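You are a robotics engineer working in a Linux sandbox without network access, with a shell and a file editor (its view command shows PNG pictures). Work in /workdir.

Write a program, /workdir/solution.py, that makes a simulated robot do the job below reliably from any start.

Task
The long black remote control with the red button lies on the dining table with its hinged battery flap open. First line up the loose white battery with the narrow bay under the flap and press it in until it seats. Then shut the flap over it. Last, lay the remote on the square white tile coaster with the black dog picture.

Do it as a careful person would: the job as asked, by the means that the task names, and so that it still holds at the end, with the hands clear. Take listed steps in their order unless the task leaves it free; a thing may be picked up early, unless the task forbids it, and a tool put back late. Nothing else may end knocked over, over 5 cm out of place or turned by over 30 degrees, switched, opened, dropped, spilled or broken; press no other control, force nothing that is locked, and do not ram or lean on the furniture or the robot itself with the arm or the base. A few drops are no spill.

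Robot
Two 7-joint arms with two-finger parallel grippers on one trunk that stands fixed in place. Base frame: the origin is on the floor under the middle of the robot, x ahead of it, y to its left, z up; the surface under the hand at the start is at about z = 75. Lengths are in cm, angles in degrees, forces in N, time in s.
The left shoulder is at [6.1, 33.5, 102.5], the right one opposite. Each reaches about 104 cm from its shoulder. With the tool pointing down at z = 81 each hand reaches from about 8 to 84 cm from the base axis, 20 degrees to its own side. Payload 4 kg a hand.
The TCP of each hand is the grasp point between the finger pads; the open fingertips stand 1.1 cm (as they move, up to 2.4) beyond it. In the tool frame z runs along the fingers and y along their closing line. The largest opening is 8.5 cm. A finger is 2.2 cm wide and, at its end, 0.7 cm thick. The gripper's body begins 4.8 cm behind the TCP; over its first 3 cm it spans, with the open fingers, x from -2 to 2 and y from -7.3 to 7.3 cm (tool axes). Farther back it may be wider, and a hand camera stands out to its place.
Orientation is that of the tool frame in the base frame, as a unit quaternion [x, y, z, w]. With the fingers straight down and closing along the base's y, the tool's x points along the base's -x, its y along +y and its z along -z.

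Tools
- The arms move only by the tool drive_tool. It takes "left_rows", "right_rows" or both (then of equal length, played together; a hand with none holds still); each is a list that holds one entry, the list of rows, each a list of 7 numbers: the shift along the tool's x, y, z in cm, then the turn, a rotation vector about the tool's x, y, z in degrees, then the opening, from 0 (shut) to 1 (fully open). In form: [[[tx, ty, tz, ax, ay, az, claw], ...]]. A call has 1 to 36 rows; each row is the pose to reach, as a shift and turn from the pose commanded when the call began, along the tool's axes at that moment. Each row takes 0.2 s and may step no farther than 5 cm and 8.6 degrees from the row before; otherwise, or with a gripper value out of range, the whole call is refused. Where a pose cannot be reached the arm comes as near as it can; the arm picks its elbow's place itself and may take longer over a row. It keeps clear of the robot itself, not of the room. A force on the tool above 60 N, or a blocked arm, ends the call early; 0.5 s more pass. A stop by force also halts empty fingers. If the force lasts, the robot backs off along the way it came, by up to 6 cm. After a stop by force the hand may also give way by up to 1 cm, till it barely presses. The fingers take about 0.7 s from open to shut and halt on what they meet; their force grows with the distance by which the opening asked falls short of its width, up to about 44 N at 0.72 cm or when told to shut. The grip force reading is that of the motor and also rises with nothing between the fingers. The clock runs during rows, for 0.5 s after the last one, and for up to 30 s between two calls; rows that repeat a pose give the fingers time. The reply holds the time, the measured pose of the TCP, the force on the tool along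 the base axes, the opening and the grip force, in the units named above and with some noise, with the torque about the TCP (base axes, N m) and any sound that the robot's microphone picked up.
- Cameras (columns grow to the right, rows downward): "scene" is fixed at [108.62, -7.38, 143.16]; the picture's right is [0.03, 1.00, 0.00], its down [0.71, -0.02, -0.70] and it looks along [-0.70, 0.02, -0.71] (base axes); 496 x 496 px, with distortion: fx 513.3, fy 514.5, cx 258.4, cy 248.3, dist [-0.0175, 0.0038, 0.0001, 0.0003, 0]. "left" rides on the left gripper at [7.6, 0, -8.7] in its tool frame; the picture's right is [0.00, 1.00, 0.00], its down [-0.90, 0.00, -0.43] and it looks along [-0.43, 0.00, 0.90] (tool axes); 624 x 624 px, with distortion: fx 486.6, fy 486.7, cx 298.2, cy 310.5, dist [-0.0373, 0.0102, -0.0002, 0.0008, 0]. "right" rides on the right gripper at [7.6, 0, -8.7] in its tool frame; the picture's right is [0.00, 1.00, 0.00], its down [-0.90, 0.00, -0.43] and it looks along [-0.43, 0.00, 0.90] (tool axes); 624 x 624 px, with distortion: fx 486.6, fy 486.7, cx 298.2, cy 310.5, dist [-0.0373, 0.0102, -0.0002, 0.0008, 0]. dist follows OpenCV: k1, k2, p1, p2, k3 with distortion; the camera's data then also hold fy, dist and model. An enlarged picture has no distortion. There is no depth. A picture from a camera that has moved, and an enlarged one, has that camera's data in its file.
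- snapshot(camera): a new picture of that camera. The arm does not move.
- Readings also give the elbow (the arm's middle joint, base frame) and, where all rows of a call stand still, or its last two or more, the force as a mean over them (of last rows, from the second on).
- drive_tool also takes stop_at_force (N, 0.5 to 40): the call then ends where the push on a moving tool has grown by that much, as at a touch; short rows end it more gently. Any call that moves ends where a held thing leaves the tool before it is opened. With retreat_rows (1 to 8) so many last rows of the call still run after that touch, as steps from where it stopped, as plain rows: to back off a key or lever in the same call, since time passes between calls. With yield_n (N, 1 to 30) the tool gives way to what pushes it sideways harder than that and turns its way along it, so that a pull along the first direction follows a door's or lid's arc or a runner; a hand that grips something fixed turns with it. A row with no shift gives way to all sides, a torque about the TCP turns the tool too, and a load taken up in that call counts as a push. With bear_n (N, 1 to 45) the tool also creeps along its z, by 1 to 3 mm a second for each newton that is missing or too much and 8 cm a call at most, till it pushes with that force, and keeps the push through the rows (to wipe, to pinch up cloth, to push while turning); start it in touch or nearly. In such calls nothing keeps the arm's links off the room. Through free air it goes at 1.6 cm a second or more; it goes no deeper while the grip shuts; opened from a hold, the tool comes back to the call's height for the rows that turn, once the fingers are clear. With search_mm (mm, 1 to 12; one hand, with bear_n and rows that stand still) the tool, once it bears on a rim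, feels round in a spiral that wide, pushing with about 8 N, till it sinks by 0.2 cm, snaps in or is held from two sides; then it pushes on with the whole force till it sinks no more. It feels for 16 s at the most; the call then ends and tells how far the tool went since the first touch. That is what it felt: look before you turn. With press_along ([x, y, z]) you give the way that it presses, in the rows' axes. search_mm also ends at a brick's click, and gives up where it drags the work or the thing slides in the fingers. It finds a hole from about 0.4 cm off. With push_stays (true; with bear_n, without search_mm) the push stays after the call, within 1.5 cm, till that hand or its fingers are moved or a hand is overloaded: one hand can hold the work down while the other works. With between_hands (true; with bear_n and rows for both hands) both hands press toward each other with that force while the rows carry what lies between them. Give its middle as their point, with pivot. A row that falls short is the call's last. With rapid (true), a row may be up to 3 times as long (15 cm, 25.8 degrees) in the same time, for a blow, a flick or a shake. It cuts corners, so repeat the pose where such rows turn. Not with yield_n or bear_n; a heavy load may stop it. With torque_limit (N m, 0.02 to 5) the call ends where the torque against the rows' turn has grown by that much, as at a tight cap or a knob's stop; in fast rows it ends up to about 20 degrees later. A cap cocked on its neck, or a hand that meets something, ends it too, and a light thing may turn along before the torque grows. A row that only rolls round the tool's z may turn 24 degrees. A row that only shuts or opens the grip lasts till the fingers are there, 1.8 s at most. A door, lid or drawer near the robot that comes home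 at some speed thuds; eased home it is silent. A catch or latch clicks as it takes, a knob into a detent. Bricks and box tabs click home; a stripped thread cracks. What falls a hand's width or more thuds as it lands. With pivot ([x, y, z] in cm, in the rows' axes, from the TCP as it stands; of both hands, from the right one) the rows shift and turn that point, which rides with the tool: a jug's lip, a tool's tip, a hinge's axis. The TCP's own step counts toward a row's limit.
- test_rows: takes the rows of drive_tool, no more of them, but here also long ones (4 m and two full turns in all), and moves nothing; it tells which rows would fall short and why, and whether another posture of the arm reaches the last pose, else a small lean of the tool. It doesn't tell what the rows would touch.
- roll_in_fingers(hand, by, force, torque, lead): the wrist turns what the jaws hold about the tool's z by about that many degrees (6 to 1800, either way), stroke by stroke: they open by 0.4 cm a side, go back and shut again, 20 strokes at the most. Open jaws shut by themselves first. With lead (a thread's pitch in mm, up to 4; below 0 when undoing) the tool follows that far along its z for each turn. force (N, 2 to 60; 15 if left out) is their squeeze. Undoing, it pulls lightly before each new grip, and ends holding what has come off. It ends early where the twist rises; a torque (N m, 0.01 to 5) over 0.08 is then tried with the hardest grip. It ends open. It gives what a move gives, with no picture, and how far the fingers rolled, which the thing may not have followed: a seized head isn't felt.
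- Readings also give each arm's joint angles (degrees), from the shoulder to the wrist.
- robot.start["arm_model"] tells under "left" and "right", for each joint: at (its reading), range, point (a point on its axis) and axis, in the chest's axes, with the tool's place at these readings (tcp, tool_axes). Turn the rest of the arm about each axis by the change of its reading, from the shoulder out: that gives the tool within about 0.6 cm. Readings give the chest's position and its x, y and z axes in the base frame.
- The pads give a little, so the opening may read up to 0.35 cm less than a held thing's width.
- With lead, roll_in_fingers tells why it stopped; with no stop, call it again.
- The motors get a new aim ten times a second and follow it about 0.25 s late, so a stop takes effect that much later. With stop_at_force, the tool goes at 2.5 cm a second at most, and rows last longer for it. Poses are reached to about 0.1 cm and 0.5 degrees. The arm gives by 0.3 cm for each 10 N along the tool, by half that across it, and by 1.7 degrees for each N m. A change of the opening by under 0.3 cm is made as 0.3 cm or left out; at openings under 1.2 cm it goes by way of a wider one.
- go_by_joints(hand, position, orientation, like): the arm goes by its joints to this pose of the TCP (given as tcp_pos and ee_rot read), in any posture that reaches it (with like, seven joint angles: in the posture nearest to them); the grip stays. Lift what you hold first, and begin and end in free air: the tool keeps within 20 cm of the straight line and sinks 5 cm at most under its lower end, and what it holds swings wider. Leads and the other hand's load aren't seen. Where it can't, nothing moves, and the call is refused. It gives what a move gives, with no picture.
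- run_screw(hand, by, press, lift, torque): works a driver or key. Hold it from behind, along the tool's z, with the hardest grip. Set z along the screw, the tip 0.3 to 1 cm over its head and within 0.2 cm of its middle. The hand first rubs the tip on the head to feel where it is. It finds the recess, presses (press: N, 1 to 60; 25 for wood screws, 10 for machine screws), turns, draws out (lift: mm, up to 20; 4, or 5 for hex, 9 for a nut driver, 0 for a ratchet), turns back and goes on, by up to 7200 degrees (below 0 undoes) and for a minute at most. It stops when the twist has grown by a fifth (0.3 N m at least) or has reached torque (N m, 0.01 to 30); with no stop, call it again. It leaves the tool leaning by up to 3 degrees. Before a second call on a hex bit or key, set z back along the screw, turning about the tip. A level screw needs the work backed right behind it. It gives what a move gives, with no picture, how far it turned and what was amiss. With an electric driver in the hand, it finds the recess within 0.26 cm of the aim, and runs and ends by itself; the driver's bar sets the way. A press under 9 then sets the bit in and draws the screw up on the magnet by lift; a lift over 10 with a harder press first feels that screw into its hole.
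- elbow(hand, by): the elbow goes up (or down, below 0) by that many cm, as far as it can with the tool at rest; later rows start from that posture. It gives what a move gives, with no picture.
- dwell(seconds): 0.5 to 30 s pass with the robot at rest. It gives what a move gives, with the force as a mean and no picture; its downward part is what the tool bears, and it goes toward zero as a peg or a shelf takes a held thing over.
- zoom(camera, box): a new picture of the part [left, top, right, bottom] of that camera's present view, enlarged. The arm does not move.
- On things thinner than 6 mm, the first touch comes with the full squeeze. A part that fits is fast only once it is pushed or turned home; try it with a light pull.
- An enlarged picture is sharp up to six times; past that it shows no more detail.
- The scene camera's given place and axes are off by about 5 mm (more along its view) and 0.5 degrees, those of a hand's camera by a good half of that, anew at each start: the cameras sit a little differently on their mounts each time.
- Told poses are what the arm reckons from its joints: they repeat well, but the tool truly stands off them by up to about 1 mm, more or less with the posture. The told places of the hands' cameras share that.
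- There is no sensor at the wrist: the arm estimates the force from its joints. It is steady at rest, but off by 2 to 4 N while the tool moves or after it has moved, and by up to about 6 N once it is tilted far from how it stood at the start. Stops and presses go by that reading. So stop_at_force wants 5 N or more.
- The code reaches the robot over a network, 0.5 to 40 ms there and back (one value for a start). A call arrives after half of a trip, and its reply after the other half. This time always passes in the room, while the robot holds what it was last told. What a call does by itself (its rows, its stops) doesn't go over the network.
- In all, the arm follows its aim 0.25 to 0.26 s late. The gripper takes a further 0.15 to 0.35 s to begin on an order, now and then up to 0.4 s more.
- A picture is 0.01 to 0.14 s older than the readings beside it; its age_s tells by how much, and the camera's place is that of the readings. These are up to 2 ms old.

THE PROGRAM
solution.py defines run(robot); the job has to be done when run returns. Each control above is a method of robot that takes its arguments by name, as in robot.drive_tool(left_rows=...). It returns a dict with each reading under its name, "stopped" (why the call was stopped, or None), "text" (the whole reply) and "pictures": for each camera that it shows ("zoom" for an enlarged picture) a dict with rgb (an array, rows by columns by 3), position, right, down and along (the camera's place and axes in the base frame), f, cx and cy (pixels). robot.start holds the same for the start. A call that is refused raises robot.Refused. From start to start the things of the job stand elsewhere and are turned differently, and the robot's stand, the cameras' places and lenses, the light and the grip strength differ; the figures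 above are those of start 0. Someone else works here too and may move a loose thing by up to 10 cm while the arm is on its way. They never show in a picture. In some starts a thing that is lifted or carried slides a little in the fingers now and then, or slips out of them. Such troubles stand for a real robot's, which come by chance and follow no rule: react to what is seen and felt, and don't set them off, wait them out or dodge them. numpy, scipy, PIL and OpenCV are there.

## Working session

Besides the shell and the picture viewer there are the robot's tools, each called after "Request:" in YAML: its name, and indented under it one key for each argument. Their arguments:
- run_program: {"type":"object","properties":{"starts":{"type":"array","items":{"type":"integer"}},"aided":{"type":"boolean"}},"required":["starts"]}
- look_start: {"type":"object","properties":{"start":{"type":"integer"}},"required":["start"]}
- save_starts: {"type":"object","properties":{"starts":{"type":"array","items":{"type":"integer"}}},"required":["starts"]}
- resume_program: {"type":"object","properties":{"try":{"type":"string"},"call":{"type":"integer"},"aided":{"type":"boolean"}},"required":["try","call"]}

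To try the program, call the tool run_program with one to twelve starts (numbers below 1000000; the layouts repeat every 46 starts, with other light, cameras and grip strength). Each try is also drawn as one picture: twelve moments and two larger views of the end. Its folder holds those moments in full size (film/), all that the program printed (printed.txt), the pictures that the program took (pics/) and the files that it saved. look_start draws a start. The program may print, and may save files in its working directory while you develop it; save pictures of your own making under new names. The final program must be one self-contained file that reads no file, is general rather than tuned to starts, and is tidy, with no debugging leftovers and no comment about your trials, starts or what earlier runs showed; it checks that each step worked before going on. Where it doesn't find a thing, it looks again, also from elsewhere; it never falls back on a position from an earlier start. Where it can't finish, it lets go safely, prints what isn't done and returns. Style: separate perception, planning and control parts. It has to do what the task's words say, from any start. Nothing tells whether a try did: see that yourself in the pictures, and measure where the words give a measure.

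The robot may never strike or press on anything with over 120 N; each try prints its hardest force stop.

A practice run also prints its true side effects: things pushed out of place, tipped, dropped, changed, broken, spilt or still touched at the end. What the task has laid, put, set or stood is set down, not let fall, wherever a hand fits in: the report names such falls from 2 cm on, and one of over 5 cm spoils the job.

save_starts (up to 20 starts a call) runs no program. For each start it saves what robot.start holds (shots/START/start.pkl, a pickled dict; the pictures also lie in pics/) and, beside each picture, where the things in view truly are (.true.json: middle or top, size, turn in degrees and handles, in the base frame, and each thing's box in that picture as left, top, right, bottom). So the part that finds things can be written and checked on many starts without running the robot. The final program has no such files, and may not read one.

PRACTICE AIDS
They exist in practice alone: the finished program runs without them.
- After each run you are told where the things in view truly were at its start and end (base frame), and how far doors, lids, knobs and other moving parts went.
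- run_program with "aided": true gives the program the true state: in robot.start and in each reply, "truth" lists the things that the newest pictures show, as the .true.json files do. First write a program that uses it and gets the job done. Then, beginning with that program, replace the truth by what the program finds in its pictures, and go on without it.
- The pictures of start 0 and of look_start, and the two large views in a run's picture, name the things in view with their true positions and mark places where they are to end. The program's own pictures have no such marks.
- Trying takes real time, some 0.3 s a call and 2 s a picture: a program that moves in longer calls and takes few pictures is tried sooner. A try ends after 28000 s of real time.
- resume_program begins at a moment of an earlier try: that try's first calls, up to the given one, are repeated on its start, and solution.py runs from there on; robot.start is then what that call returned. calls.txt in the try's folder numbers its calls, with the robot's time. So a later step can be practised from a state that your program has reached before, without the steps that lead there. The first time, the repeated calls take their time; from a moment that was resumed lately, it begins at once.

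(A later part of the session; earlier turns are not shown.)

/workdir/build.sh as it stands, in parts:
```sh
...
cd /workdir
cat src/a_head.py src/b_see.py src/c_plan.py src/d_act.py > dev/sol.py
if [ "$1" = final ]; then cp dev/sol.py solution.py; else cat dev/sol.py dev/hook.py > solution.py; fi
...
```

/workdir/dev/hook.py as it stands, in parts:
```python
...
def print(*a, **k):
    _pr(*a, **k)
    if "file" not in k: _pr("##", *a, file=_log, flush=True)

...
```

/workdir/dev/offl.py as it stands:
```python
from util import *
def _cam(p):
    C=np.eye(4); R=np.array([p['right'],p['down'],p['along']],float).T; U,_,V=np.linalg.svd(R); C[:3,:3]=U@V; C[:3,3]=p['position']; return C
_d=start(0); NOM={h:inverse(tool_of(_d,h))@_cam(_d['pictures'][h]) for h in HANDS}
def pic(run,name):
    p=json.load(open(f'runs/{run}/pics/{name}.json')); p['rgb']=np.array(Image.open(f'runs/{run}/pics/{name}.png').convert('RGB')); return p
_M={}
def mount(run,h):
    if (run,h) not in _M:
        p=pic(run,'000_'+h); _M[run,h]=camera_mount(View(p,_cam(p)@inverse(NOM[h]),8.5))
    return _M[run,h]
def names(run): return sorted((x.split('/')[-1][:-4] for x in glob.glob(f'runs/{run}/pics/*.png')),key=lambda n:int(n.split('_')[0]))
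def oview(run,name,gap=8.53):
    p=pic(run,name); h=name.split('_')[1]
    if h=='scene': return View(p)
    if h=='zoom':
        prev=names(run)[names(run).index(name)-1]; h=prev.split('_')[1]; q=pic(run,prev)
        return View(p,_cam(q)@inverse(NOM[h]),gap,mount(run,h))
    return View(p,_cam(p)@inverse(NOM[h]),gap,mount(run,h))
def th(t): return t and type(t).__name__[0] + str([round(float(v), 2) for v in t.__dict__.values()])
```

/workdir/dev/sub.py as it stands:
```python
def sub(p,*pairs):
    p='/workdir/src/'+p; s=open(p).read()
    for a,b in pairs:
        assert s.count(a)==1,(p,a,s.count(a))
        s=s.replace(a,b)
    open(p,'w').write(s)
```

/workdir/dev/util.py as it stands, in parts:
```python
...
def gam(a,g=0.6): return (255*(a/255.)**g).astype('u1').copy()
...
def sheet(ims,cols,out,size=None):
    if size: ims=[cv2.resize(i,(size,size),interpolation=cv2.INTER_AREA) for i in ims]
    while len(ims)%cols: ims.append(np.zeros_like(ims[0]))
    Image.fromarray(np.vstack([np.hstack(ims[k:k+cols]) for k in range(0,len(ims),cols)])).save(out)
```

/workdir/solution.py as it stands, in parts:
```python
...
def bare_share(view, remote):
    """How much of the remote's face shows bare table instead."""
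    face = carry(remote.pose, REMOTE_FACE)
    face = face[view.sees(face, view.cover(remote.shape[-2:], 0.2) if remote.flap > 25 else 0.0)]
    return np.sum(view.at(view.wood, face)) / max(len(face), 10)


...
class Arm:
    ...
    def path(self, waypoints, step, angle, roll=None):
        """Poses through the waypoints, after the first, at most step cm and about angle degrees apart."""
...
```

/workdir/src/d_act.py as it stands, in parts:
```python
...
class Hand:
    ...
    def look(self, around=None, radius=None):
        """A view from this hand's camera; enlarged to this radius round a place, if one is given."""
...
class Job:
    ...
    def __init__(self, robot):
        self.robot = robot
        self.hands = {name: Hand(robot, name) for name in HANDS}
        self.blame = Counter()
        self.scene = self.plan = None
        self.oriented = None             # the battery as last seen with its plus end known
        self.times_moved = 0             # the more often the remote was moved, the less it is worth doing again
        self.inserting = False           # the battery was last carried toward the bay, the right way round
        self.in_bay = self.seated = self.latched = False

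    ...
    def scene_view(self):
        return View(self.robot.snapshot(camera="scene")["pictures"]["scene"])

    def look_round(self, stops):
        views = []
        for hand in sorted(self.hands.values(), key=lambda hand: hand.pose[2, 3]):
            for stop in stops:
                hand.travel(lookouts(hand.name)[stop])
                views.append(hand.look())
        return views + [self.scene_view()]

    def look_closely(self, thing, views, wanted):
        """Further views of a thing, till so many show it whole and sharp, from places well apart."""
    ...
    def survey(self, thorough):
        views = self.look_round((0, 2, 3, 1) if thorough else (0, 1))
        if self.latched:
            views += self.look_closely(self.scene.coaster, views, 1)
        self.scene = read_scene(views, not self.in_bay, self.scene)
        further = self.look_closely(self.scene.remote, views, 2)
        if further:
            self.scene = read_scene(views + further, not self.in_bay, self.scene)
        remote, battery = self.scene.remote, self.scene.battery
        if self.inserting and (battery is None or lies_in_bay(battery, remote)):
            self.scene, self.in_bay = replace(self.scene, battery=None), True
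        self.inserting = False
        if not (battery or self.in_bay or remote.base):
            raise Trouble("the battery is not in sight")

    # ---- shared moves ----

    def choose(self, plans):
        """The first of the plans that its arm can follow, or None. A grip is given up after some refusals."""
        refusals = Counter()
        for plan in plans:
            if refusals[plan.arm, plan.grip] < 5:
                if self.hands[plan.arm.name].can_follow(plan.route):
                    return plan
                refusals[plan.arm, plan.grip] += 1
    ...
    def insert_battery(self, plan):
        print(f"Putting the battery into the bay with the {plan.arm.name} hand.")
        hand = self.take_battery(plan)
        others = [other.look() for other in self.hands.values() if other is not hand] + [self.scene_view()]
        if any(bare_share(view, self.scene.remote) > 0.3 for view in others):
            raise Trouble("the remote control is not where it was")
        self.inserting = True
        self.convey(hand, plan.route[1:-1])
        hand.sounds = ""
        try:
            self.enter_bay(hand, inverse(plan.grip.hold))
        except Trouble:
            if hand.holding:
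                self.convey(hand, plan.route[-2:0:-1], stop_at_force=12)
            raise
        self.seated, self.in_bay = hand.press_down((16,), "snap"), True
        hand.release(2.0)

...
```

View /tmp/a.png

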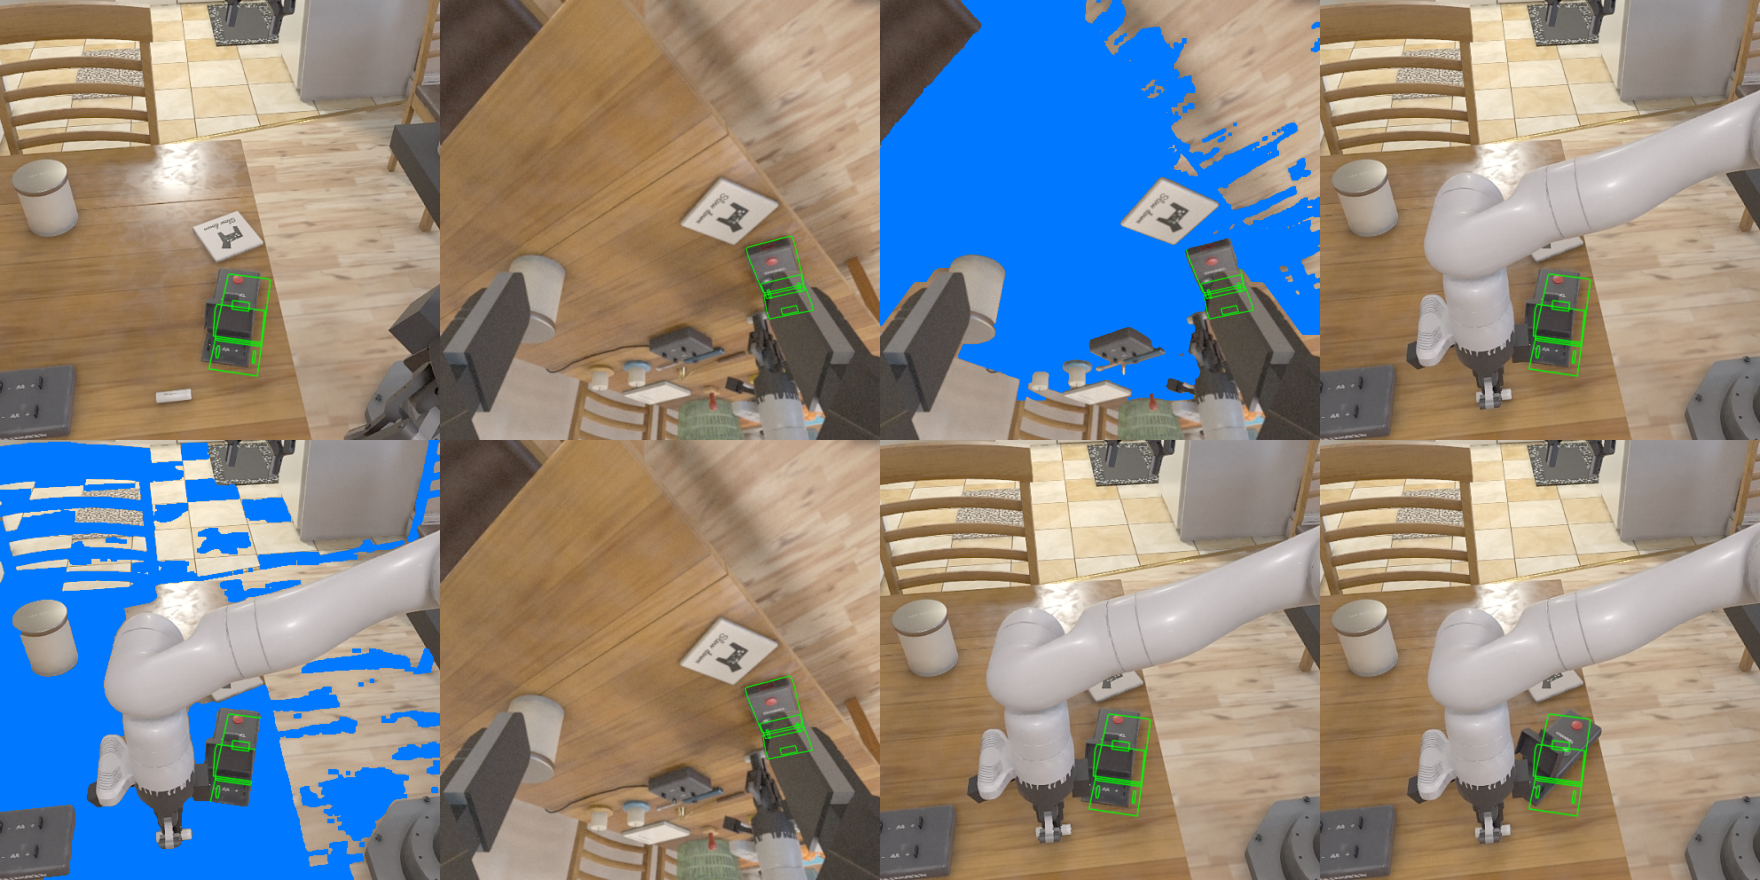

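```bash
cd /workdir && python3 - <<'EOF'
import sys; sys.path.insert(0,'/workdir/dev')
from sub import sub
sub('d_act.py',
('''        self.scene = self.plan = None
''','''        self.scene = self.plan = None
        self.overview = None             # the fixed camera's view of that scene
'''),
('''        return views + [self.scene_view()]

    def look_closely''','''        self.overview = self.scene_view()
        return views + [self.overview]

    def look_closely'''),
('''        further = self.look_closely(self.scene.remote, views, 2)
        if further:
''','''        further = self.look_closely(self.scene.remote, views, 2)
        if self.scene.battery:
            further += self.look_closely(self.scene.battery, views + further, 1)
        if further:
'''),
('''    # ---- shared moves ----
''','''    def remote_has_moved(self, busy_hand):
        """Does the idle hand's camera, or the fixed one, now show bare table where the remote lay?"""
        remote = self.scene.remote
        shares = [bare_share(hand.look(), remote) for hand in self.hands.values() if hand is not busy_hand]
        return max(*shares, bare_share(self.scene_view(), remote) - bare_share(self.overview, remote)) > 0.3

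    # ---- shared moves ----
'''),
('''        others = [other.look() for other in self.hands.values() if other is not hand] + [self.scene_view()]
        if any(bare_share(view, self.scene.remote) > 0.3 for view in others):
''','''        if self.remote_has_moved(hand):
'''),
)
EOF
cat > dev/t_i.py <<'EOF'
from offl import *
ims=[]
for run in sys.argv[1:]:
    N=names(run)
    # the last close looks before the flap is shut: hand pictures taken low, with the camera under 100 cm
    low=[n for n in N if 'scene' not in n and 'zoom' not in n and pic(run,n)['position'][2]<100]
    print(run,low)
    for n in low[-5:-1]: ims.append(gam(pic(run,n)['rgb']))
sheet(ims,4,'/tmp/a.png',420)
EOF
./build.sh final; awk 'length>120{print FILENAME": "FNR}' solution.py; PYTHONPATH=dev:$PYTHONPATH python3 dev/t_i.py 040_start143 040_start144
```

```text
040_start143 ['023_left', '032_right', '035_right', '068_left', '070_left', '082_left', '084_left', '111_right', '137_right', '140_right']
040_start144 ['023_left', '032_left', '034_left', '076_left', '078_left', '088_left', '090_left', '123_left', '156_right', '158_right']
```

View /tmp/a.png

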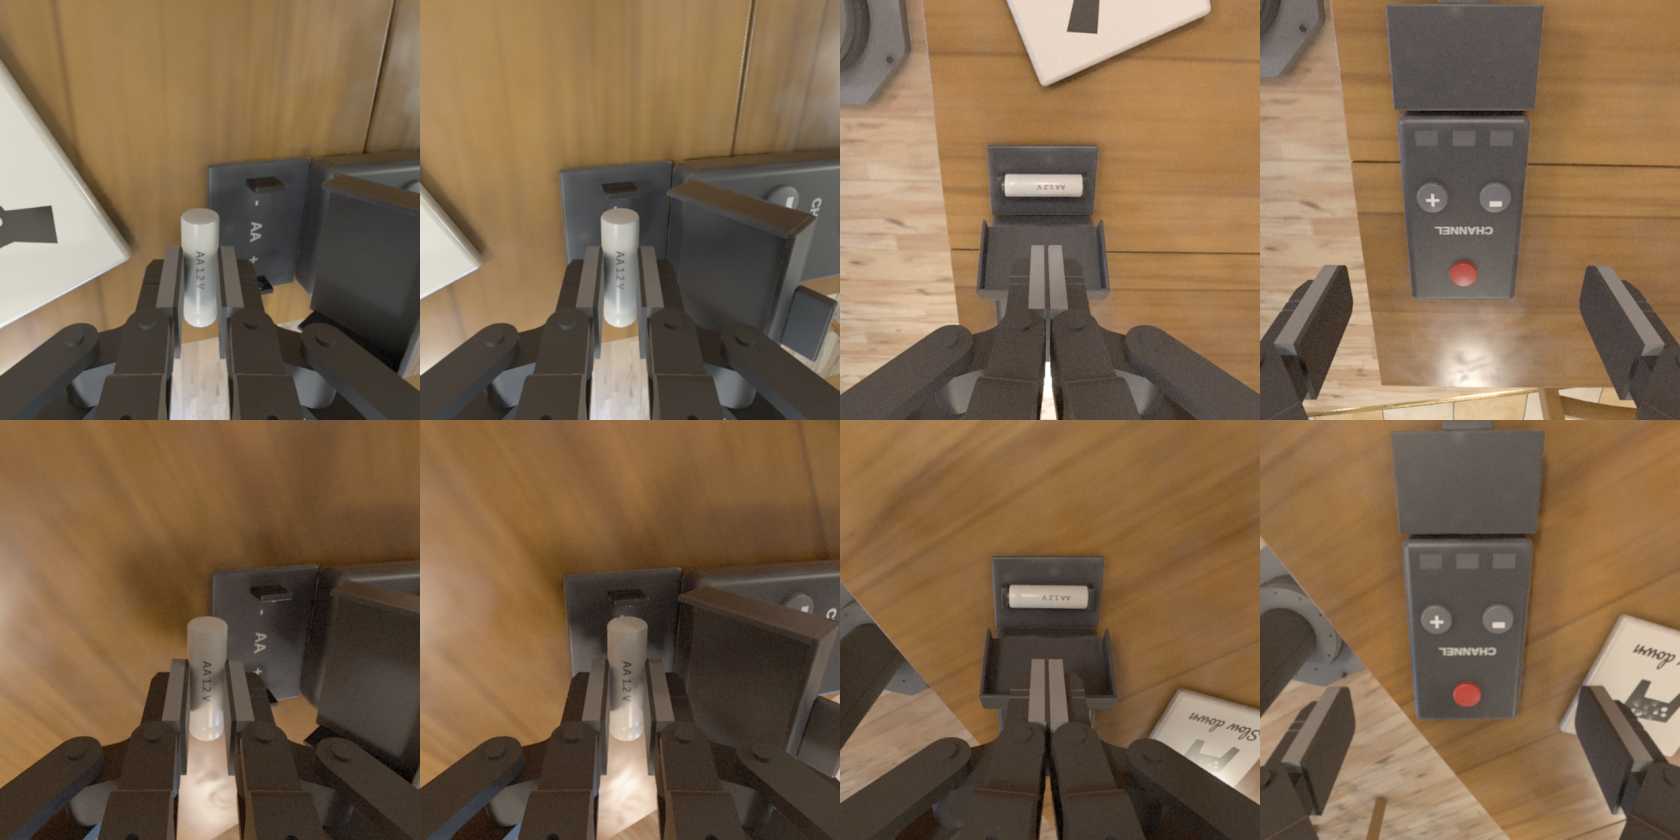

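Request:
run_program:
  starts: [146,147,148,149,151,153,154,155,156,157,158,159]

```text
start 146: the program ran to its end; ended at 385 s after 154 calls; force stops 0; side effects: none; picture: runs/041_start146/film.png
truly, at the start (base frame, cm): remote control middle [93.8, -7.9, 76.0], turned -103.0 degrees; remote control battery flap middle [91.0, -7.3, 80.2], turned to 118.0 degrees (shut 0.0, open 125.0); tile coaster middle [64.4, -18.2, 75.4], turned 54.0 degrees; battery middle [68.1, 15.0, 75.7], turned 180.0 degrees; candle lid middle [90.0, -25.0, 85.2], turned 180.0 degrees; jar candle middle [90.0, -25.0, 80.0], turned 180.0 degrees; front charger bay middle [88.8, 16.7, 78.6], slid to -0.0 (shut 0.0, open 0.0)
truly, at the end (base frame, cm): remote control middle [64.3, -18.2, 76.8], turned 180.0 degrees; remote control battery flap middle [64.3, -11.1, 77.6], turned to -0.0 degrees (shut 0.0, open 125.0); tile coaster middle [64.4, -18.2, 75.4], turned 54.0 degrees; remote control power button middle [64.3, -24.5, 78.0], slid to -0.0 (shut 0.0, open 0.2); remote control channel up button middle [62.5, -19.1, 78.0], slid to -0.0 (shut 0.0, open 0.2); remote control channel down button middle [66.1, -19.1, 78.0], slid to -0.0 (shut 0.0, open 0.2); battery middle [64.4, -11.9, 76.9], turned 180.0 degrees; candle lid middle [90.0, -25.0, 85.2], turned 180.0 degrees; battery tester middle [83.0, 53.0, 76.6], turned -90.0 degrees
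truly, parts that move: remote control battery flap turns from 0 (shut) to 125 (open) degrees: 118 at the start, -0 to 120.2 on the way, -0 at the end; front charger bay slides from 0 (shut) to 0 (open) mm: -0 at the start, -0 to -0 on the way, -0 at the end; battery tester test button slides from 0 (shut) to 2 (open) mm: -0 at the start, -0 to -0 on the way, -0 at the end; back charger bay slides from 0 (shut) to 0 (open) mm: -0 at the start, -0 to -0 on the way, -0 at the end; lighter switch slides from 0 (shut) to 10 (open) mm: 0 at the start, 0 to 0 on the way, 0 at the end; remote control channel down button slides from 0 (shut) to 2 (open) mm: -0 at the start, -0 to -0 on the way, -0 at the end; remote control channel up button slides from 0 (shut) to 2 (open) mm: -0 at the start, -0 to -0 on the way, -0 at the end; remote control power button slides from 0 (shut) to 2 (open) mm: -0 at the start, -0 to -0 on the way, -0 at the end
Moving the remote control with the left hand.
Putting the battery into the bay with the left hand.
Shutting the flap with the left hand.
Laying the remote control on the coaster with the right hand.
Done: the battery is seated, the flap is shut and the remote control lies on the coaster.

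start 147: the program ran to its end; ended at 343 s after 136 calls; force stops 0; side effects: none; picture: runs/041_start147/film.png
truly, at the start (base frame, cm): remote control middle [59.0, -3.5, 76.0], turned 146.0 degrees; remote control battery flap middle [60.6, -1.1, 80.2], turned to 118.0 degrees (shut 0.0, open 125.0); tile coaster middle [56.1, -37.4, 75.4], turned 30.0 degrees; remote control power button middle [55.6, -8.7, 77.2], slid to -0.0 (shut 0.0, open 0.2); remote control channel down button middle [60.1, -5.2, 77.2], slid to -0.0 (shut 0.0, open 0.2); remote control channel up button middle [57.1, -3.2, 77.2], slid to -0.0 (shut 0.0, open 0.2); battery middle [68.1, 20.0, 75.7], turned -180.0 degrees; candle lid middle [90.0, -20.0, 85.2], turned -180.0 degrees
truly, at the end (base frame, cm): remote control middle [56.0, -37.5, 76.8], turned 150.0 degrees; remote control battery flap middle [59.5, -31.4, 77.6], turned to -0.0 degrees (shut 0.0, open 125.0); tile coaster middle [56.1, -37.4, 75.4], turned 30.0 degrees; remote control channel up button middle [54.0, -37.3, 78.0], slid to -0.0 (shut 0.0, open 0.2); remote control channel down button middle [57.1, -39.2, 78.0], slid to -0.0 (shut 0.0, open 0.2); remote control power button middle [52.8, -42.9, 78.0], slid to -0.0 (shut 0.0, open 0.2); battery middle [59.2, -32.1, 76.9], turned 150.0 degrees; candle lid middle [90.0, -20.0, 85.2], turned -180.0 degrees
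truly, parts that move: remote control battery flap turns from 0 (shut) to 125 (open) degrees: 118 at the start, -0 to 125 on the way, -0 at the end; remote control power button slides from 0 (shut) to 2 (open) mm: -0 at the start, -0 to -0 on the way, -0 at the end; remote control channel down button slides from 0 (shut) to 2 (open) mm: -0 at the start, -0 to -0 on the way, -0 at the end; remote control channel up button slides from 0 (shut) to 2 (open) mm: -0 at the start, -0 to -0 on the way, -0 at the end; front charger bay slides from 0 (shut) to 0 (open) mm: -0 at the start, -0 to -0 on the way, -0 at the end; back charger bay slides from 0 (shut) to 0 (open) mm: -0 at the start, -0 to -0 on the way, -0 at the end; lighter switch slides from 0 (shut) to 10 (open) mm: 0 at the start, 0 to 0 on the way, 0 at the end
Putting the battery into the bay with the left hand.
Shutting the flap with the left hand.
Laying the remote control on the coaster with the right hand.
Done: the battery is seated, the flap is shut and the remote control lies on the coaster.

start 148: the program ran to its end; ended at 326 s after 143 calls; force stops 0; side effects: none; picture: runs/041_start148/film.png
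truly, at the start (base frame, cm): remote control middle [83.0, 5.3, 76.0], turned -92.0 degrees; remote control battery flap middle [80.1, 5.4, 80.2], turned to 118.0 degrees (shut 0.0, open 125.0); tile coaster middle [56.3, -39.0, 75.4], turned -89.0 degrees; battery middle [68.1, 20.0, 75.7], turned 180.0 degrees; candle lid middle [90.0, -20.0, 85.2], turned 180.0 degrees; front charger bay middle [88.8, 21.7, 78.6], slid to -0.0 (shut 0.0, open 0.0); back charger bay middle [88.8, 17.5, 78.6], slid to -0.0 (shut 0.0, open 0.0); remote control channel down button middle [83.9, 7.0, 77.2], slid to -0.0 (shut 0.0, open 0.2); battery charger middle [88.0, 19.2, 76.5], turned -180.0 degrees; jar candle middle [90.0, -20.0, 80.0], turned 180.0 degrees; remote control channel up button middle [83.7, 3.4, 77.2], slid to -0.0 (shut 0.0, open 0.2); arc lighter middle [93.3, 30.0, 75.7], turned -90.0 degrees; candle snuffer middle [90.8, 36.0, 76.6], turned -90.0 degrees
truly, at the end (base frame, cm): remote control middle [56.3, -39.1, 76.8], turned -170.0 degrees; remote control battery flap middle [55.0, -32.1, 77.6], turned to -0.0 degrees (shut 0.0, open 125.0); tile coaster middle [56.3, -39.0, 75.4], turned -89.0 degrees; remote control channel up button middle [54.6, -40.3, 78.0], slid to -0.0 (shut 0.0, open 0.2); remote control channel down button middle [58.2, -39.6, 78.0], slid to -0.0 (shut 0.0, open 0.2); remote control power button middle [57.4, -45.3, 78.0], slid to -0.0 (shut 0.0, open 0.2); battery middle [55.2, -32.9, 76.9], turned -170.0 degrees; candle lid middle [90.0, -20.0, 85.2], turned 180.0 degrees
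truly, parts that move: remote control battery flap turns from 0 (shut) to 125 (open) degrees: 118 at the start, -0 to 119.3 on the way, -0 at the end; front charger bay slides from 0 (shut) to 0 (open) mm: -0 at the start, -0 to -0 on the way, -0 at the end; back charger bay slides from 0 (shut) to 0 (open) mm: -0 at the start, -0 to -0 on the way, -0 at the end; remote control channel down button slides from 0 (shut) to 2 (open) mm: -0 at the start, -0 to -0 on the way, -0 at the end; remote control channel up button slides from 0 (shut) to 2 (open) mm: -0 at the start, -0 to -0 on the way, -0 at the end; lighter switch slides from 0 (shut) to 10 (open) mm: 0 at the start, 0 to 0 on the way, 0 at the end; remote control power button slides from 0 (shut) to 2 (open) mm: -0 at the start, -0 to -0 on the way, -0 at the end
Moving the remote control with the left hand.
Putting the battery into the bay with the left hand.
Shutting the flap with the right hand.
Laying the remote control on the coaster with the right hand.
Done: the battery is seated, the flap is shut and the remote control lies on the coaster.

start 149: the program ran to its end; ended at 371 s after 149 calls; force stops 0; side effects: none; picture: runs/041_start149/film.png
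truly, at the start (base frame, cm): remote control middle [81.7, 0.7, 76.0], turned -84.0 degrees; remote control battery flap middle [78.8, 0.4, 80.2], turned to 118.0 degrees (shut 0.0, open 125.0); tile coaster middle [59.7, -29.5, 75.4], turned 94.0 degrees; battery middle [68.1, 20.0, 75.7], turned 180.0 degrees; front charger bay middle [88.8, 21.7, 78.6], slid to -0.0 (shut 0.0, open 0.0); back charger bay middle [88.8, 17.5, 78.6], slid to -0.0 (shut 0.0, open 0.0); remote control channel down button middle [82.3, 2.6, 77.2], slid to -0.0 (shut 0.0, open 0.2); battery charger middle [88.0, 19.2, 76.5], turned -180.0 degrees; remote control channel up button middle [82.7, -1.0, 77.2], slid to -0.0 (shut 0.0, open 0.2); arc lighter middle [93.3, 30.0, 75.7], turned -90.0 degrees
truly, at the end (base frame, cm): remote control middle [59.6, -29.4, 76.8], turned 170.0 degrees; remote control battery flap middle [60.8, -22.5, 77.6], turned to -0.0 degrees (shut 0.0, open 125.0); tile coaster middle [59.7, -29.5, 75.4], turned 94.0 degrees; remote control power button middle [58.5, -35.6, 78.0], slid to -0.0 (shut 0.0, open 0.2); remote control channel up button middle [57.7, -30.0, 78.0], slid to -0.0 (shut 0.0, open 0.2); remote control channel down button middle [61.2, -30.6, 78.0], slid to -0.0 (shut 0.0, open 0.2); battery middle [60.7, -23.2, 76.9], turned 169.0 degrees; battery tester test button middle [79.6, 58.0, 77.2], slid to -0.0 (shut 0.0, open 0.2); candle lid middle [90.0, -20.0, 85.2], turned 180.0 degrees; battery tester middle [83.0, 58.0, 76.6], turned -90.0 degrees
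truly, parts that move: remote control battery flap turns from 0 (shut) to 125 (open) degrees: 118 at the start, -0 to 119.3 on the way, -0 at the end; front charger bay slides from 0 (shut) to 0 (open) mm: -0 at the start, -0 to -0 on the way, -0 at the end; back charger bay slides from 0 (shut) to 0 (open) mm: -0 at the start, -0 to -0 on the way, -0 at the end; remote control channel down button slides from 0 (shut) to 2 (open) mm: -0 at the start, -0 to -0 on the way, -0 at the end; remote control channel up button slides from 0 (shut) to 2 (open) mm: -0 at the start, -0 to -0 on the way, -0 at the end; battery tester test button slides from 0 (shut) to 2 (open) mm: -0 at the start, -0 to -0 on the way, -0 at the end; lighter switch slides from 0 (shut) to 10 (open) mm: 0 at the start, 0 to 0 on the way, 0 at the end; remote control power button slides from 0 (shut) to 2 (open) mm: -0 at the start, -0 to -0 on the way, -0 at the end
Moving the remote control with the left hand.
Putting the battery into the bay with the left hand.
Shutting the flap with the left hand.
Laying the remote control on the coaster with the right hand.
Done: the battery is seated, the flap is shut and the remote control lies on the coaster.

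start 151: the program ran to its end; ended at 422 s after 174 calls; force stops 0; side effects: none; picture: runs/041_start151/film.png
truly, at the start (base frame, cm): remote control middle [91.8, -1.3, 76.0], turned 43.0 degrees; remote control battery flap middle [93.7, -3.4, 80.2], turned to 118.0 degrees (shut 0.0, open 125.0); tile coaster middle [60.0, -28.1, 75.4], turned 21.0 degrees; battery middle [68.1, 20.0, 75.7], turned -180.0 degrees; candle lid middle [90.0, -20.0, 85.2], turned -180.0 degrees; jar candle middle [90.0, -20.0, 80.0], turned -180.0 degrees; front charger bay middle [88.8, 21.7, 78.6], slid to -0.0 (shut 0.0, open 0.0)
truly, at the end (base frame, cm): remote control middle [59.9, -28.4, 76.8], turned 150.0 degrees; remote control battery flap middle [63.4, -22.3, 77.6], turned to -0.0 degrees (shut 0.0, open 125.0); tile coaster middle [60.0, -28.1, 75.4], turned 21.0 degrees; remote control power button middle [56.8, -33.9, 78.0], slid to -0.0 (shut 0.0, open 0.2); remote control channel up button middle [57.9, -28.3, 78.0], slid to -0.0 (shut 0.0, open 0.2); remote control channel down button middle [61.1, -30.1, 78.0], slid to -0.0 (shut 0.0, open 0.2); battery middle [63.1, -22.9, 76.9], turned 150.0 degrees; candle lid middle [90.0, -20.0, 85.2], turned -180.0 degrees
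truly, parts that move: remote control battery flap turns from 0 (shut) to 125 (open) degrees: 118 at the start, -0 to 118.4 on the way, -0 at the end; front charger bay slides from 0 (shut) to 0 (open) mm: -0 at the start, -0 to -0 on the way, -0 at the end; back charger bay slides from 0 (shut) to 0 (open) mm: -0 at the start, -0 to -0 on the way, -0 at the end; remote control power button slides from 0 (shut) to 2 (open) mm: -0 at the start, -0 to -0 on the way, -0 at the end; lighter switch slides from 0 (shut) to 10 (open) mm: 0 at the start, 0 to 0 on the way, 0 at the end; remote control channel down button slides from 0 (shut) to 2 (open) mm: -0 at the start, -0 to -0 on the way, -0 at the end; remote control channel up button slides from 0 (shut) to 2 (open) mm: -0 at the start, -0 to -0 on the way, -0 at the end
Moving the remote control with the left hand.
Putting the battery into the bay with the left hand.
Shutting the flap with the left hand.
Laying the remote control on the coaster with the right hand.
Trouble: the thing slipped out of the fingers.
Laying the remote control on the coaster with the right hand.
Done: the battery is seated, the flap is shut and the remote control lies on the coaster.

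start 153: the program ran to its end; ended at 555 s after 222 calls; force stops 0; side effects: none; picture: runs/041_start153/film.png
truly, at the start (base frame, cm): remote control middle [63.1, -2.8, 76.0], turned -128.0 degrees; remote control battery flap middle [60.8, -1.0, 80.2], turned to 118.0 degrees (shut 0.0, open 125.0); tile coaster middle [59.6, -23.2, 75.4], turned 123.0 degrees; battery middle [68.1, 15.0, 75.7], turned 180.0 degrees; remote control channel down button middle [64.9, -1.9, 77.2], slid to -0.0 (shut 0.0, open 0.2); remote control channel up button middle [62.7, -4.7, 77.2], slid to -0.0 (shut 0.0, open 0.2); remote control power button middle [68.0, -6.6, 77.2], slid to -0.0 (shut 0.0, open 0.2); front charger bay middle [88.8, 16.7, 78.6], slid to -0.0 (shut 0.0, open 0.0)
truly, at the end (base frame, cm): remote control middle [59.6, -23.2, 76.8], turned 170.0 degrees; remote control battery flap middle [60.8, -16.2, 77.6], turned to -0.0 degrees (shut 0.0, open 125.0); tile coaster middle [59.6, -23.2, 75.4], turned 123.0 degrees; remote control power button middle [58.5, -29.4, 78.0], slid to -0.0 (shut 0.0, open 0.2); remote control channel up button middle [57.7, -23.8, 78.0], slid to -0.0 (shut 0.0, open 0.2); remote control channel down button middle [61.2, -24.4, 78.0], slid to -0.0 (shut 0.0, open 0.2); battery middle [60.8, -17.0, 76.9], turned 170.0 degrees; candle lid middle [90.0, -25.0, 85.2], turned 180.0 degrees; battery tester middle [83.0, 53.0, 76.6], turned -90.0 degrees
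truly, parts that move: remote control battery flap turns from 0 (shut) to 125 (open) degrees: 118 at the start, -0 to 120.2 on the way, -0 at the end; remote control channel down button slides from 0 (shut) to 2 (open) mm: -0 at the start, -0 to -0 on the way, -0 at the end; remote control channel up button slides from 0 (shut) to 2 (open) mm: -0 at the start, -0 to -0 on the way, -0 at the end; remote control power button slides from 0 (shut) to 2 (open) mm: -0 at the start, -0 to -0 on the way, -0 at the end; front charger bay slides from 0 (shut) to 0 (open) mm: -0 at the start, -0 to -0 on the way, -0 at the end; battery tester test button slides from 0 (shut) to 2 (open) mm: -0 at the start, -0 to -0 on the way, -0 at the end; back charger bay slides from 0 (shut) to 0 (open) mm: -0 at the start, -0 to -0 on the way, -0 at the end; lighter switch slides from 0 (shut) to 10 (open) mm: 0 at the start, 0 to 0 on the way, 0 at the end
Moving the remote control with the right hand.
Trouble: the thing slipped out of the fingers.
Moving the remote control with the left hand.
Putting the battery into the bay with the left hand.
Shutting the flap with the left hand.
Laying the remote control on the coaster with the right hand.
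Trouble: the thing slipped out of the fingers.
Laying the remote control on the coaster with the right hand.
Done: the battery is seated, the flap is shut and the remote control lies on the coaster.

start 154: the program ran to its end; ended at 322 s after 139 calls; force stops 0; side effects: none; picture: runs/041_start154/film.png
truly, at the start (base frame, cm): remote control middle [70.6, -2.4, 76.0], turned 167.0 degrees; remote control battery flap middle [71.2, 0.4, 80.2], turned to 118.0 degrees (shut 0.0, open 125.0); tile coaster middle [56.9, -34.8, 75.4], turned 25.0 degrees; battery middle [68.1, 20.0, 75.7], turned -180.0 degrees; remote control power button middle [69.2, -8.5, 77.2], slid to -0.0 (shut 0.0, open 0.2); remote control channel up button middle [68.6, -2.8, 77.2], slid to -0.0 (shut 0.0, open 0.2); remote control channel down button middle [72.1, -3.6, 77.2], slid to -0.0 (shut 0.0, open 0.2); candle lid middle [90.0, -20.0, 85.2], turned -180.0 degrees; back charger bay middle [88.8, 17.5, 78.6], slid to -0.0 (shut 0.0, open 0.0); battery charger middle [88.0, 19.2, 76.5], turned -180.0 degrees; front charger bay middle [88.8, 21.7, 78.6], slid to -0.0 (shut 0.0, open 0.0); jar candle middle [90.0, -20.0, 80.0], turned -180.0 degrees; arc lighter middle [93.3, 30.0, 75.7], turned -90.0 degrees
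truly, at the end (base frame, cm): remote control middle [57.1, -34.9, 76.8], turned 160.0 degrees; remote control battery flap middle [59.5, -28.2, 77.6], turned to -0.0 degrees (shut 0.0, open 125.0); tile coaster middle [56.9, -34.8, 75.4], turned 25.0 degrees; remote control power button middle [54.9, -40.7, 78.0], slid to -0.0 (shut 0.0, open 0.2); remote control channel up button middle [55.1, -35.0, 78.0], slid to -0.0 (shut 0.0, open 0.2); remote control channel down button middle [58.5, -36.3, 78.0], slid to -0.0 (shut 0.0, open 0.2); battery middle [59.3, -28.9, 76.9], turned 160.0 degrees; candle lid middle [90.0, -20.0, 85.2], turned -180.0 degrees; battery tester middle [83.0, 58.0, 76.6], turned -90.0 degrees
truly, parts that move: remote control battery flap turns from 0 (shut) to 125 (open) degrees: 118 at the start, -0 to 119.7 on the way, -0 at the end; remote control power button slides from 0 (shut) to 2 (open) mm: -0 at the start, -0 to -0 on the way, -0 at the end; remote control channel up button slides from 0 (shut) to 2 (open) mm: -0 at the start, -0 to -0 on the way, -0 at the end; remote control channel down button slides from 0 (shut) to 2 (open) mm: -0 at the start, -0 to -0 on the way, -0 at the end; back charger bay slides from 0 (shut) to 0 (open) mm: -0 at the start, -0 to -0 on the way, -0 at the end; front charger bay slides from 0 (shut) to 0 (open) mm: -0 at the start, -0 to -0 on the way, -0 at the end; lighter switch slides from 0 (shut) to 10 (open) mm: 0 at the start, 0 to 0 on the way, 0 at the end
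Moving the remote control with the right hand.
Putting the battery into the bay with the left hand.
Shutting the flap with the left hand.
Laying the remote control on the coaster with the right hand.
Done: the battery is seated, the flap is shut and the remote control lies on the coaster.

start 155: the program ran to its end; ended at 314 s after 138 calls; force stops 0; side effects: none; picture: runs/041_start155/film.png
truly, at the start (base frame, cm): remote control middle [88.2, -4.9, 76.0], turned -39.0 degrees; remote control battery flap middle [86.4, -7.2, 80.2], turned to 118.0 degrees (shut 0.0, open 125.0); tile coaster middle [60.1, -3.0, 75.4], turned 175.0 degrees; battery middle [68.1, 15.0, 75.7], turned 180.0 degrees; front charger bay middle [88.8, 16.7, 78.6], slid to -0.0 (shut 0.0, open 0.0); back charger bay middle [88.8, 12.5, 78.6], slid to -0.0 (shut 0.0, open 0.0); battery charger middle [88.0, 14.2, 76.5], turned -180.0 degrees; remote control channel down button middle [87.4, -3.1, 77.2], slid to -0.0 (shut 0.0, open 0.2); arc lighter middle [93.3, 25.0, 75.7], turned -90.0 degrees
truly, at the end (base frame, cm): remote control middle [60.1, -2.9, 76.8], turned -140.0 degrees; remote control battery flap middle [55.6, 2.6, 77.6], turned to -0.0 degrees (shut 0.0, open 125.0); tile coaster middle [60.1, -3.0, 75.4], turned 175.0 degrees; remote control power button middle [64.1, -7.7, 78.0], slid to -0.0 (shut 0.0, open 0.2); candle lid middle [90.0, -25.0, 85.2], turned 180.0 degrees; remote control channel up button middle [59.3, -4.7, 78.0], slid to -0.0 (shut 0.0, open 0.2); battery tester middle [83.0, 53.0, 76.6], turned -90.0 degrees; remote control channel down button middle [62.0, -2.4, 78.0], slid to -0.0 (shut 0.0, open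 0.2)
truly, parts that move: remote control battery flap turns from 0 (shut) to 125 (open) degrees: 118 at the start, -0 to 124.8 on the way, -0 at the end; front charger bay slides from 0 (shut) to 0 (open) mm: -0 at the start, -0 to -0 on the way, -0 at the end; back charger bay slides from 0 (shut) to 0 (open) mm: -0 at the start, -0 to -0 on the way, -0 at the end; remote control channel down button slides from 0 (shut) to 2 (open) mm: -0 at the start, -0 to -0 on the way, -0 at the end; battery tester test button slides from 0 (shut) to 2 (open) mm: -0 at the start, -0 to -0 on the way, -0 at the end; lighter switch slides from 0 (shut) to 10 (open) mm: 0 at the start, 0 to 0 on the way, 0 at the end; remote control power button slides from 0 (shut) to 2 (open) mm: -0 at the start, -0 to -0 on the way, -0 at the end; remote control channel up button slides from 0 (shut) to 2 (open) mm: -0 at the start, -0 to -0 on the way, -0 at the end
Moving the remote control with the right hand.
Putting the battery into the bay with the left hand.
Shutting the flap with the right hand.
Laying the remote control on the coaster with the right hand.
Done: the battery is seated, the flap is shut and the remote control lies on the coaster.

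start 156: the program ran to its end; ended at 348 s after 145 calls; force stops 0; side effects: none; picture: runs/041_start156/film.png
truly, at the start (base frame, cm): remote control middle [79.2, 0.9, 76.0], turned 100.0 degrees; remote control battery flap middle [82.1, 1.4, 80.2], turned to 118.0 degrees (shut 0.0, open 125.0); tile coaster middle [59.1, -11.3, 75.4], turned 4.0 degrees; battery middle [68.1, 20.0, 75.7], turned 180.0 degrees; remote control power button middle [73.1, -0.1, 77.2], slid to -0.0 (shut 0.0, open 0.2); remote control channel up button middle [78.1, 2.5, 77.2], slid to -0.0 (shut 0.0, open 0.2); remote control channel down button middle [78.7, -1.0, 77.2], slid to -0.0 (shut 0.0, open 0.2); front charger bay middle [88.8, 21.7, 78.6], slid to -0.0 (shut 0.0, open 0.0)
truly, at the end (base frame, cm): remote control middle [59.3, -11.2, 76.8], turned 150.0 degrees; remote control battery flap middle [62.8, -5.1, 77.6], turned to -0.0 degrees (shut 0.0, open 125.0); tile coaster middle [59.1, -11.3, 75.4], turned 4.0 degrees; remote control power button middle [56.2, -16.7, 78.0], slid to -0.0 (shut 0.0, open 0.2); remote control channel down button middle [60.4, -12.9, 78.0], slid to -0.0 (shut 0.0, open 0.2); remote control channel up button middle [57.3, -11.1, 78.0], slid to -0.0 (shut 0.0, open 0.2); battery tester test button middle [79.6, 58.0, 77.2], slid to -0.0 (shut 0.0, open 0.2); battery middle [62.5, -5.8, 76.9], turned 151.0 degrees; candle lid middle [90.0, -20.0, 85.2], turned 180.0 degrees
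truly, parts that move: remote control battery flap turns from 0 (shut) to 125 (open) degrees: 118 at the start, -0 to 118.1 on the way, -0 at the end; remote control power button slides from 0 (shut) to 2 (open) mm: -0 at the start, -0 to -0 on the way, -0 at the end; remote control channel up button slides from 0 (shut) to 2 (open) mm: -0 at the start, -0 to -0 on the way, -0 at the end; remote control channel down button slides from 0 (shut) to 2 (open) mm: -0 at the start, -0 to -0 on the way, -0 at the end; front charger bay slides from 0 (shut) to 0 (open) mm: -0 at the start, -0 to -0 on the way, -0 at the end; battery tester test button slides from 0 (shut) to 2 (open) mm: -0 at the start, -0 to -0 on the way, -0 at the end; back charger bay slides from 0 (shut) to 0 (open) mm: -0 at the start, -0 to -0 on the way, -0 at the end; lighter switch slides from 0 (shut) to 10 (open) mm: 0 at the start, 0 to 0 on the way, 0 at the end
Moving the remote control with the right hand.
Putting the battery into the bay with the left hand.
Shutting the flap with the left hand.
Laying the remote control on the coaster with the right hand.
Done: the battery is seated, the flap is shut and the remote control lies on the coaster.

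start 157: the program ran to its end; ended at 351 s after 158 calls; force stops 0; side effects: none; picture: runs/041_start157/film.png
truly, at the start (base frame, cm): remote control middle [70.5, 5.5, 76.0], turned -77.0 degrees; remote control battery flap middle [67.7, 4.9, 80.2], turned to 118.0 degrees (shut 0.0, open 125.0); tile coaster middle [70.4, -11.9, 75.4], turned -162.0 degrees; remote control channel down button middle [70.9, 7.5, 77.2], slid to -0.0 (shut 0.0, open 0.2); remote control channel up button middle [71.7, 3.9, 77.2], slid to -0.0 (shut 0.0, open 0.2); battery middle [73.1, 15.0, 75.7], turned 180.0 degrees; remote control power button middle [76.6, 6.9, 77.2], slid to -0.0 (shut 0.0, open 0.2)
truly, at the end (base frame, cm): remote control middle [70.3, -11.8, 76.8], turned 150.0 degrees; remote control battery flap middle [73.9, -5.7, 77.6], turned to -0.0 degrees (shut 0.0, open 125.0); tile coaster middle [70.4, -11.9, 75.4], turned -162.0 degrees; remote control power button middle [67.2, -17.2, 78.0], slid to -0.0 (shut 0.0, open 0.2); remote control channel up button middle [68.3, -11.6, 78.0], slid to -0.0 (shut 0.0, open 0.2); remote control channel down button middle [71.4, -13.5, 78.0], slid to -0.0 (shut 0.0, open 0.2); battery tester test button middle [84.6, 53.0, 77.2], slid to -0.0 (shut 0.0, open 0.2)
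truly, parts that move: remote control battery flap turns from 0 (shut) to 125 (open) degrees: 118 at the start, -0 to 118.1 on the way, -0 at the end; remote control channel down button slides from 0 (shut) to 2 (open) mm: -0 at the start, -0 to -0 on the way, -0 at the end; remote control channel up button slides from 0 (shut) to 2 (open) mm: -0 at the start, -0 to -0 on the way, -0 at the end; remote control power button slides from 0 (shut) to 2 (open) mm: -0 at the start, -0 to -0 on the way, -0 at the end; battery tester test button slides from 0 (shut) to 2 (open) mm: -0 at the start, -0 to -0 on the way, -0 at the end; front charger bay slides from 0 (shut) to 0 (open) mm: -0 at the start, -0 to -0 on the way, -0 at the end; back charger bay slides from 0 (shut) to 0 (open) mm: -0 at the start, -0 to -0 on the way, -0 at the end; lighter switch slides from 0 (shut) to 10 (open) mm: 0 at the start, 0 to 0 on the way, 0 at the end
Moving the remote control with the left hand.
Putting the battery into the bay with the left hand.
Shutting the flap with the left hand.
Laying the remote control on the coaster with the right hand.
Trouble: the thing slipped out of the fingers.
Laying the remote control on the coaster with the right hand.
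Done: the battery is seated, the flap is shut and the remote control lies on the coaster.

start 158: the program ran to its end; ended at 303 s after 134 calls; force stops 0; side effects: none; picture: runs/041_start158/film.png
truly, at the start (base frame, cm): remote control middle [81.8, 5.9, 76.0], turned -108.0 degrees; remote control battery flap middle [79.0, 6.8, 80.2], turned to 118.0 degrees (shut 0.0, open 125.0); tile coaster middle [62.0, -23.3, 75.4], turned 149.0 degrees; battery middle [73.1, 20.0, 75.7], turned 180.0 degrees; remote control channel up button middle [82.0, 4.0, 77.2], slid to -0.0 (shut 0.0, open 0.2); remote control channel down button middle [83.1, 7.4, 77.2], slid to -0.0 (shut 0.0, open 0.2)
truly, at the end (base frame, cm): remote control middle [62.0, -23.3, 76.8], turned 160.0 degrees; remote control battery flap middle [64.4, -16.6, 77.6], turned to -0.0 degrees (shut 0.0, open 125.0); tile coaster middle [62.0, -23.3, 75.4], turned 149.0 degrees; remote control power button middle [59.9, -29.1, 78.0], slid to -0.0 (shut 0.0, open 0.2); remote control channel up button middle [60.0, -23.5, 78.0], slid to -0.0 (shut 0.0, open 0.2); remote control channel down button middle [63.4, -24.7, 78.0], slid to -0.0 (shut 0.0, open 0.2); battery middle [64.2, -17.3, 76.9], turned 161.0 degrees
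truly, parts that move: remote control battery flap turns from 0 (shut) to 125 (open) degrees: 118 at the start, -0 to 124 on the way, -0 at the end; remote control channel up button slides from 0 (shut) to 2 (open) mm: -0 at the start, -0 to -0 on the way, -0 at the end; remote control channel down button slides from 0 (shut) to 2 (open) mm: -0 at the start, -0 to -0 on the way, -0 at the end; front charger bay slides from 0 (shut) to 0 (open) mm: -0 at the start, -0 to -0 on the way, -0 at the end; back charger bay slides from 0 (shut) to 0 (open) mm: -0 at the start, -0 to -0 on the way, -0 at the end; remote control power button slides from 0 (shut) to 2 (open) mm: -0 at the start, -0 to -0 on the way, -0 at the end; lighter switch slides from 0 (shut) to 10 (open) mm: 0 at the start, 0 to 0 on the way, 0 at the end; battery tester test button slides from 0 (shut) to 2 (open) mm: -0 at the start, -0 to -0 on the way, -0 at the end
Moving the remote control with the left hand.
Putting the battery into the bay with the left hand.
Shutting the flap with the left hand.
Laying the remote control on the coaster with the right hand.
Done: the battery is seated, the flap is shut and the remote control lies on the coaster.

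start 159: the program ran to its end; ended at 303 s after 135 calls; force stops 0; side effects: none; picture: runs/041_start159/film.png
truly, at the start (base frame, cm): remote control middle [62.8, 6.1, 76.0], turned -2.0 degrees; remote control battery flap middle [62.7, 3.2, 80.2], turned to 118.0 degrees (shut 0.0, open 125.0); tile coaster middle [60.6, -12.4, 75.4], turned 63.0 degrees; remote control power button middle [63.0, 12.3, 77.2], slid to -0.0 (shut 0.0, open 0.2); battery middle [73.1, 25.0, 75.7], turned -180.0 degrees; remote control channel down button middle [61.0, 7.0, 77.2], slid to -0.0 (shut 0.0, open 0.2); remote control channel up button middle [64.6, 6.8, 77.2], slid to -0.0 (shut 0.0, open 0.2); front charger bay middle [93.8, 26.7, 78.6], slid to -0.0 (shut 0.0, open 0.0); back charger bay middle [93.8, 22.5, 78.6], slid to -0.0 (shut 0.0, open 0.0); battery charger middle [93.0, 24.2, 76.5], turned -180.0 degrees; arc lighter middle [98.3, 35.0, 75.7], turned -90.0 degrees
truly, at the end (base frame, cm): remote control middle [60.7, -12.5, 76.8], turned 160.0 degrees; remote control battery flap middle [63.1, -5.8, 77.6], turned to -0.0 degrees (shut 0.0, open 125.0); tile coaster middle [60.6, -12.4, 75.4], turned 63.0 degrees; remote control power button middle [58.5, -18.3, 78.0], slid to -0.0 (shut 0.0, open 0.2); remote control channel down button middle [62.1, -13.9, 78.0], slid to -0.0 (shut 0.0, open 0.2); remote control channel up button middle [58.7, -12.6, 78.0], slid to -0.0 (shut 0.0, open 0.2); battery middle [62.9, -6.5, 76.9], turned 160.0 degrees
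truly, parts that move: remote control battery flap turns from 0 (shut) to 125 (open) degrees: 118 at the start, -0 to 118.5 on the way, -0 at the end; remote control power button slides from 0 (shut) to 2 (open) mm: -0 at the start, -0 to -0 on the way, -0 at the end; remote control channel down button slides from 0 (shut) to 2 (open) mm: -0 at the start, -0 to -0 on the way, -0 at the end; remote control channel up button slides from 0 (shut) to 2 (open) mm: -0 at the start, -0 to -0 on the way, -0 at the end; front charger bay slides from 0 (shut) to 0 (open) mm: -0 at the start, -0 to -0 on the way, -0 at the end; back charger bay slides from 0 (shut) to 0 (open) mm: -0 at the start, -0 to -0 on the way, -0 at the end; lighter switch slides from 0 (shut) to 10 (open) mm: 0 at the start, 0 to 0 on the way, 0 at the end; battery tester test button slides from 0 (shut) to 2 (open) mm: -0 at the start, -0 to -0 on the way, -0 at the end
Moving the remote control with the left hand.
Putting the battery into the bay with the left hand.
Shutting the flap with the left hand.
Laying the remote control on the coaster with the right hand.
Done: the battery is seated, the flap is shut and the remote control lies on the coaster.
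```

```bash
cd /workdir && md5sum solution.py runs/041_start146/solution.py && cp -r src dev/src_041 && cp solution.py dev/final_041.py && PYTHONPATH=dev:$PYTHONPATH python3 dev/t_i.py 041_start155 041_start157 && sed -i 's/low\[-5:-1\]/low[-K-4:-K]/; s/^ims=\[\]/ims=[]; K=1/' dev/t_i.py && cat > dev/t_j.py <<'EOF'
from offl import *
ims=[]
for run in sys.argv[1:]:
    low=[n for n in names(run) if 'scene' not in n and 'zoom' not in n and pic(run,n)['position'][2]<100]
    ims+=[gam(pic(run,n)['rgb']) for n in low[5:9]]
sheet(ims,4,'/tmp/a.png',400)
EOF
PYTHONPATH=dev:$PYTHONPATH python3 dev/t_j.py 041_start155 041_start157
```

```text
024948a113be02733f0d9108260ce3a1  solution.py
024948a113be02733f0d9108260ce3a1  runs/041_start146/solution.py
041_start155 ['023_left', '032_right', '035_right', '069_left', '071_left', '083_left', '085_left', '110_right', '136_right', '138_right']
041_start157 ['023_left', '035_left', '037_left', '071_left', '073_left', '083_left', '085_left', '113_left', '140_right', '143_right', '166_right', '168_right']
```

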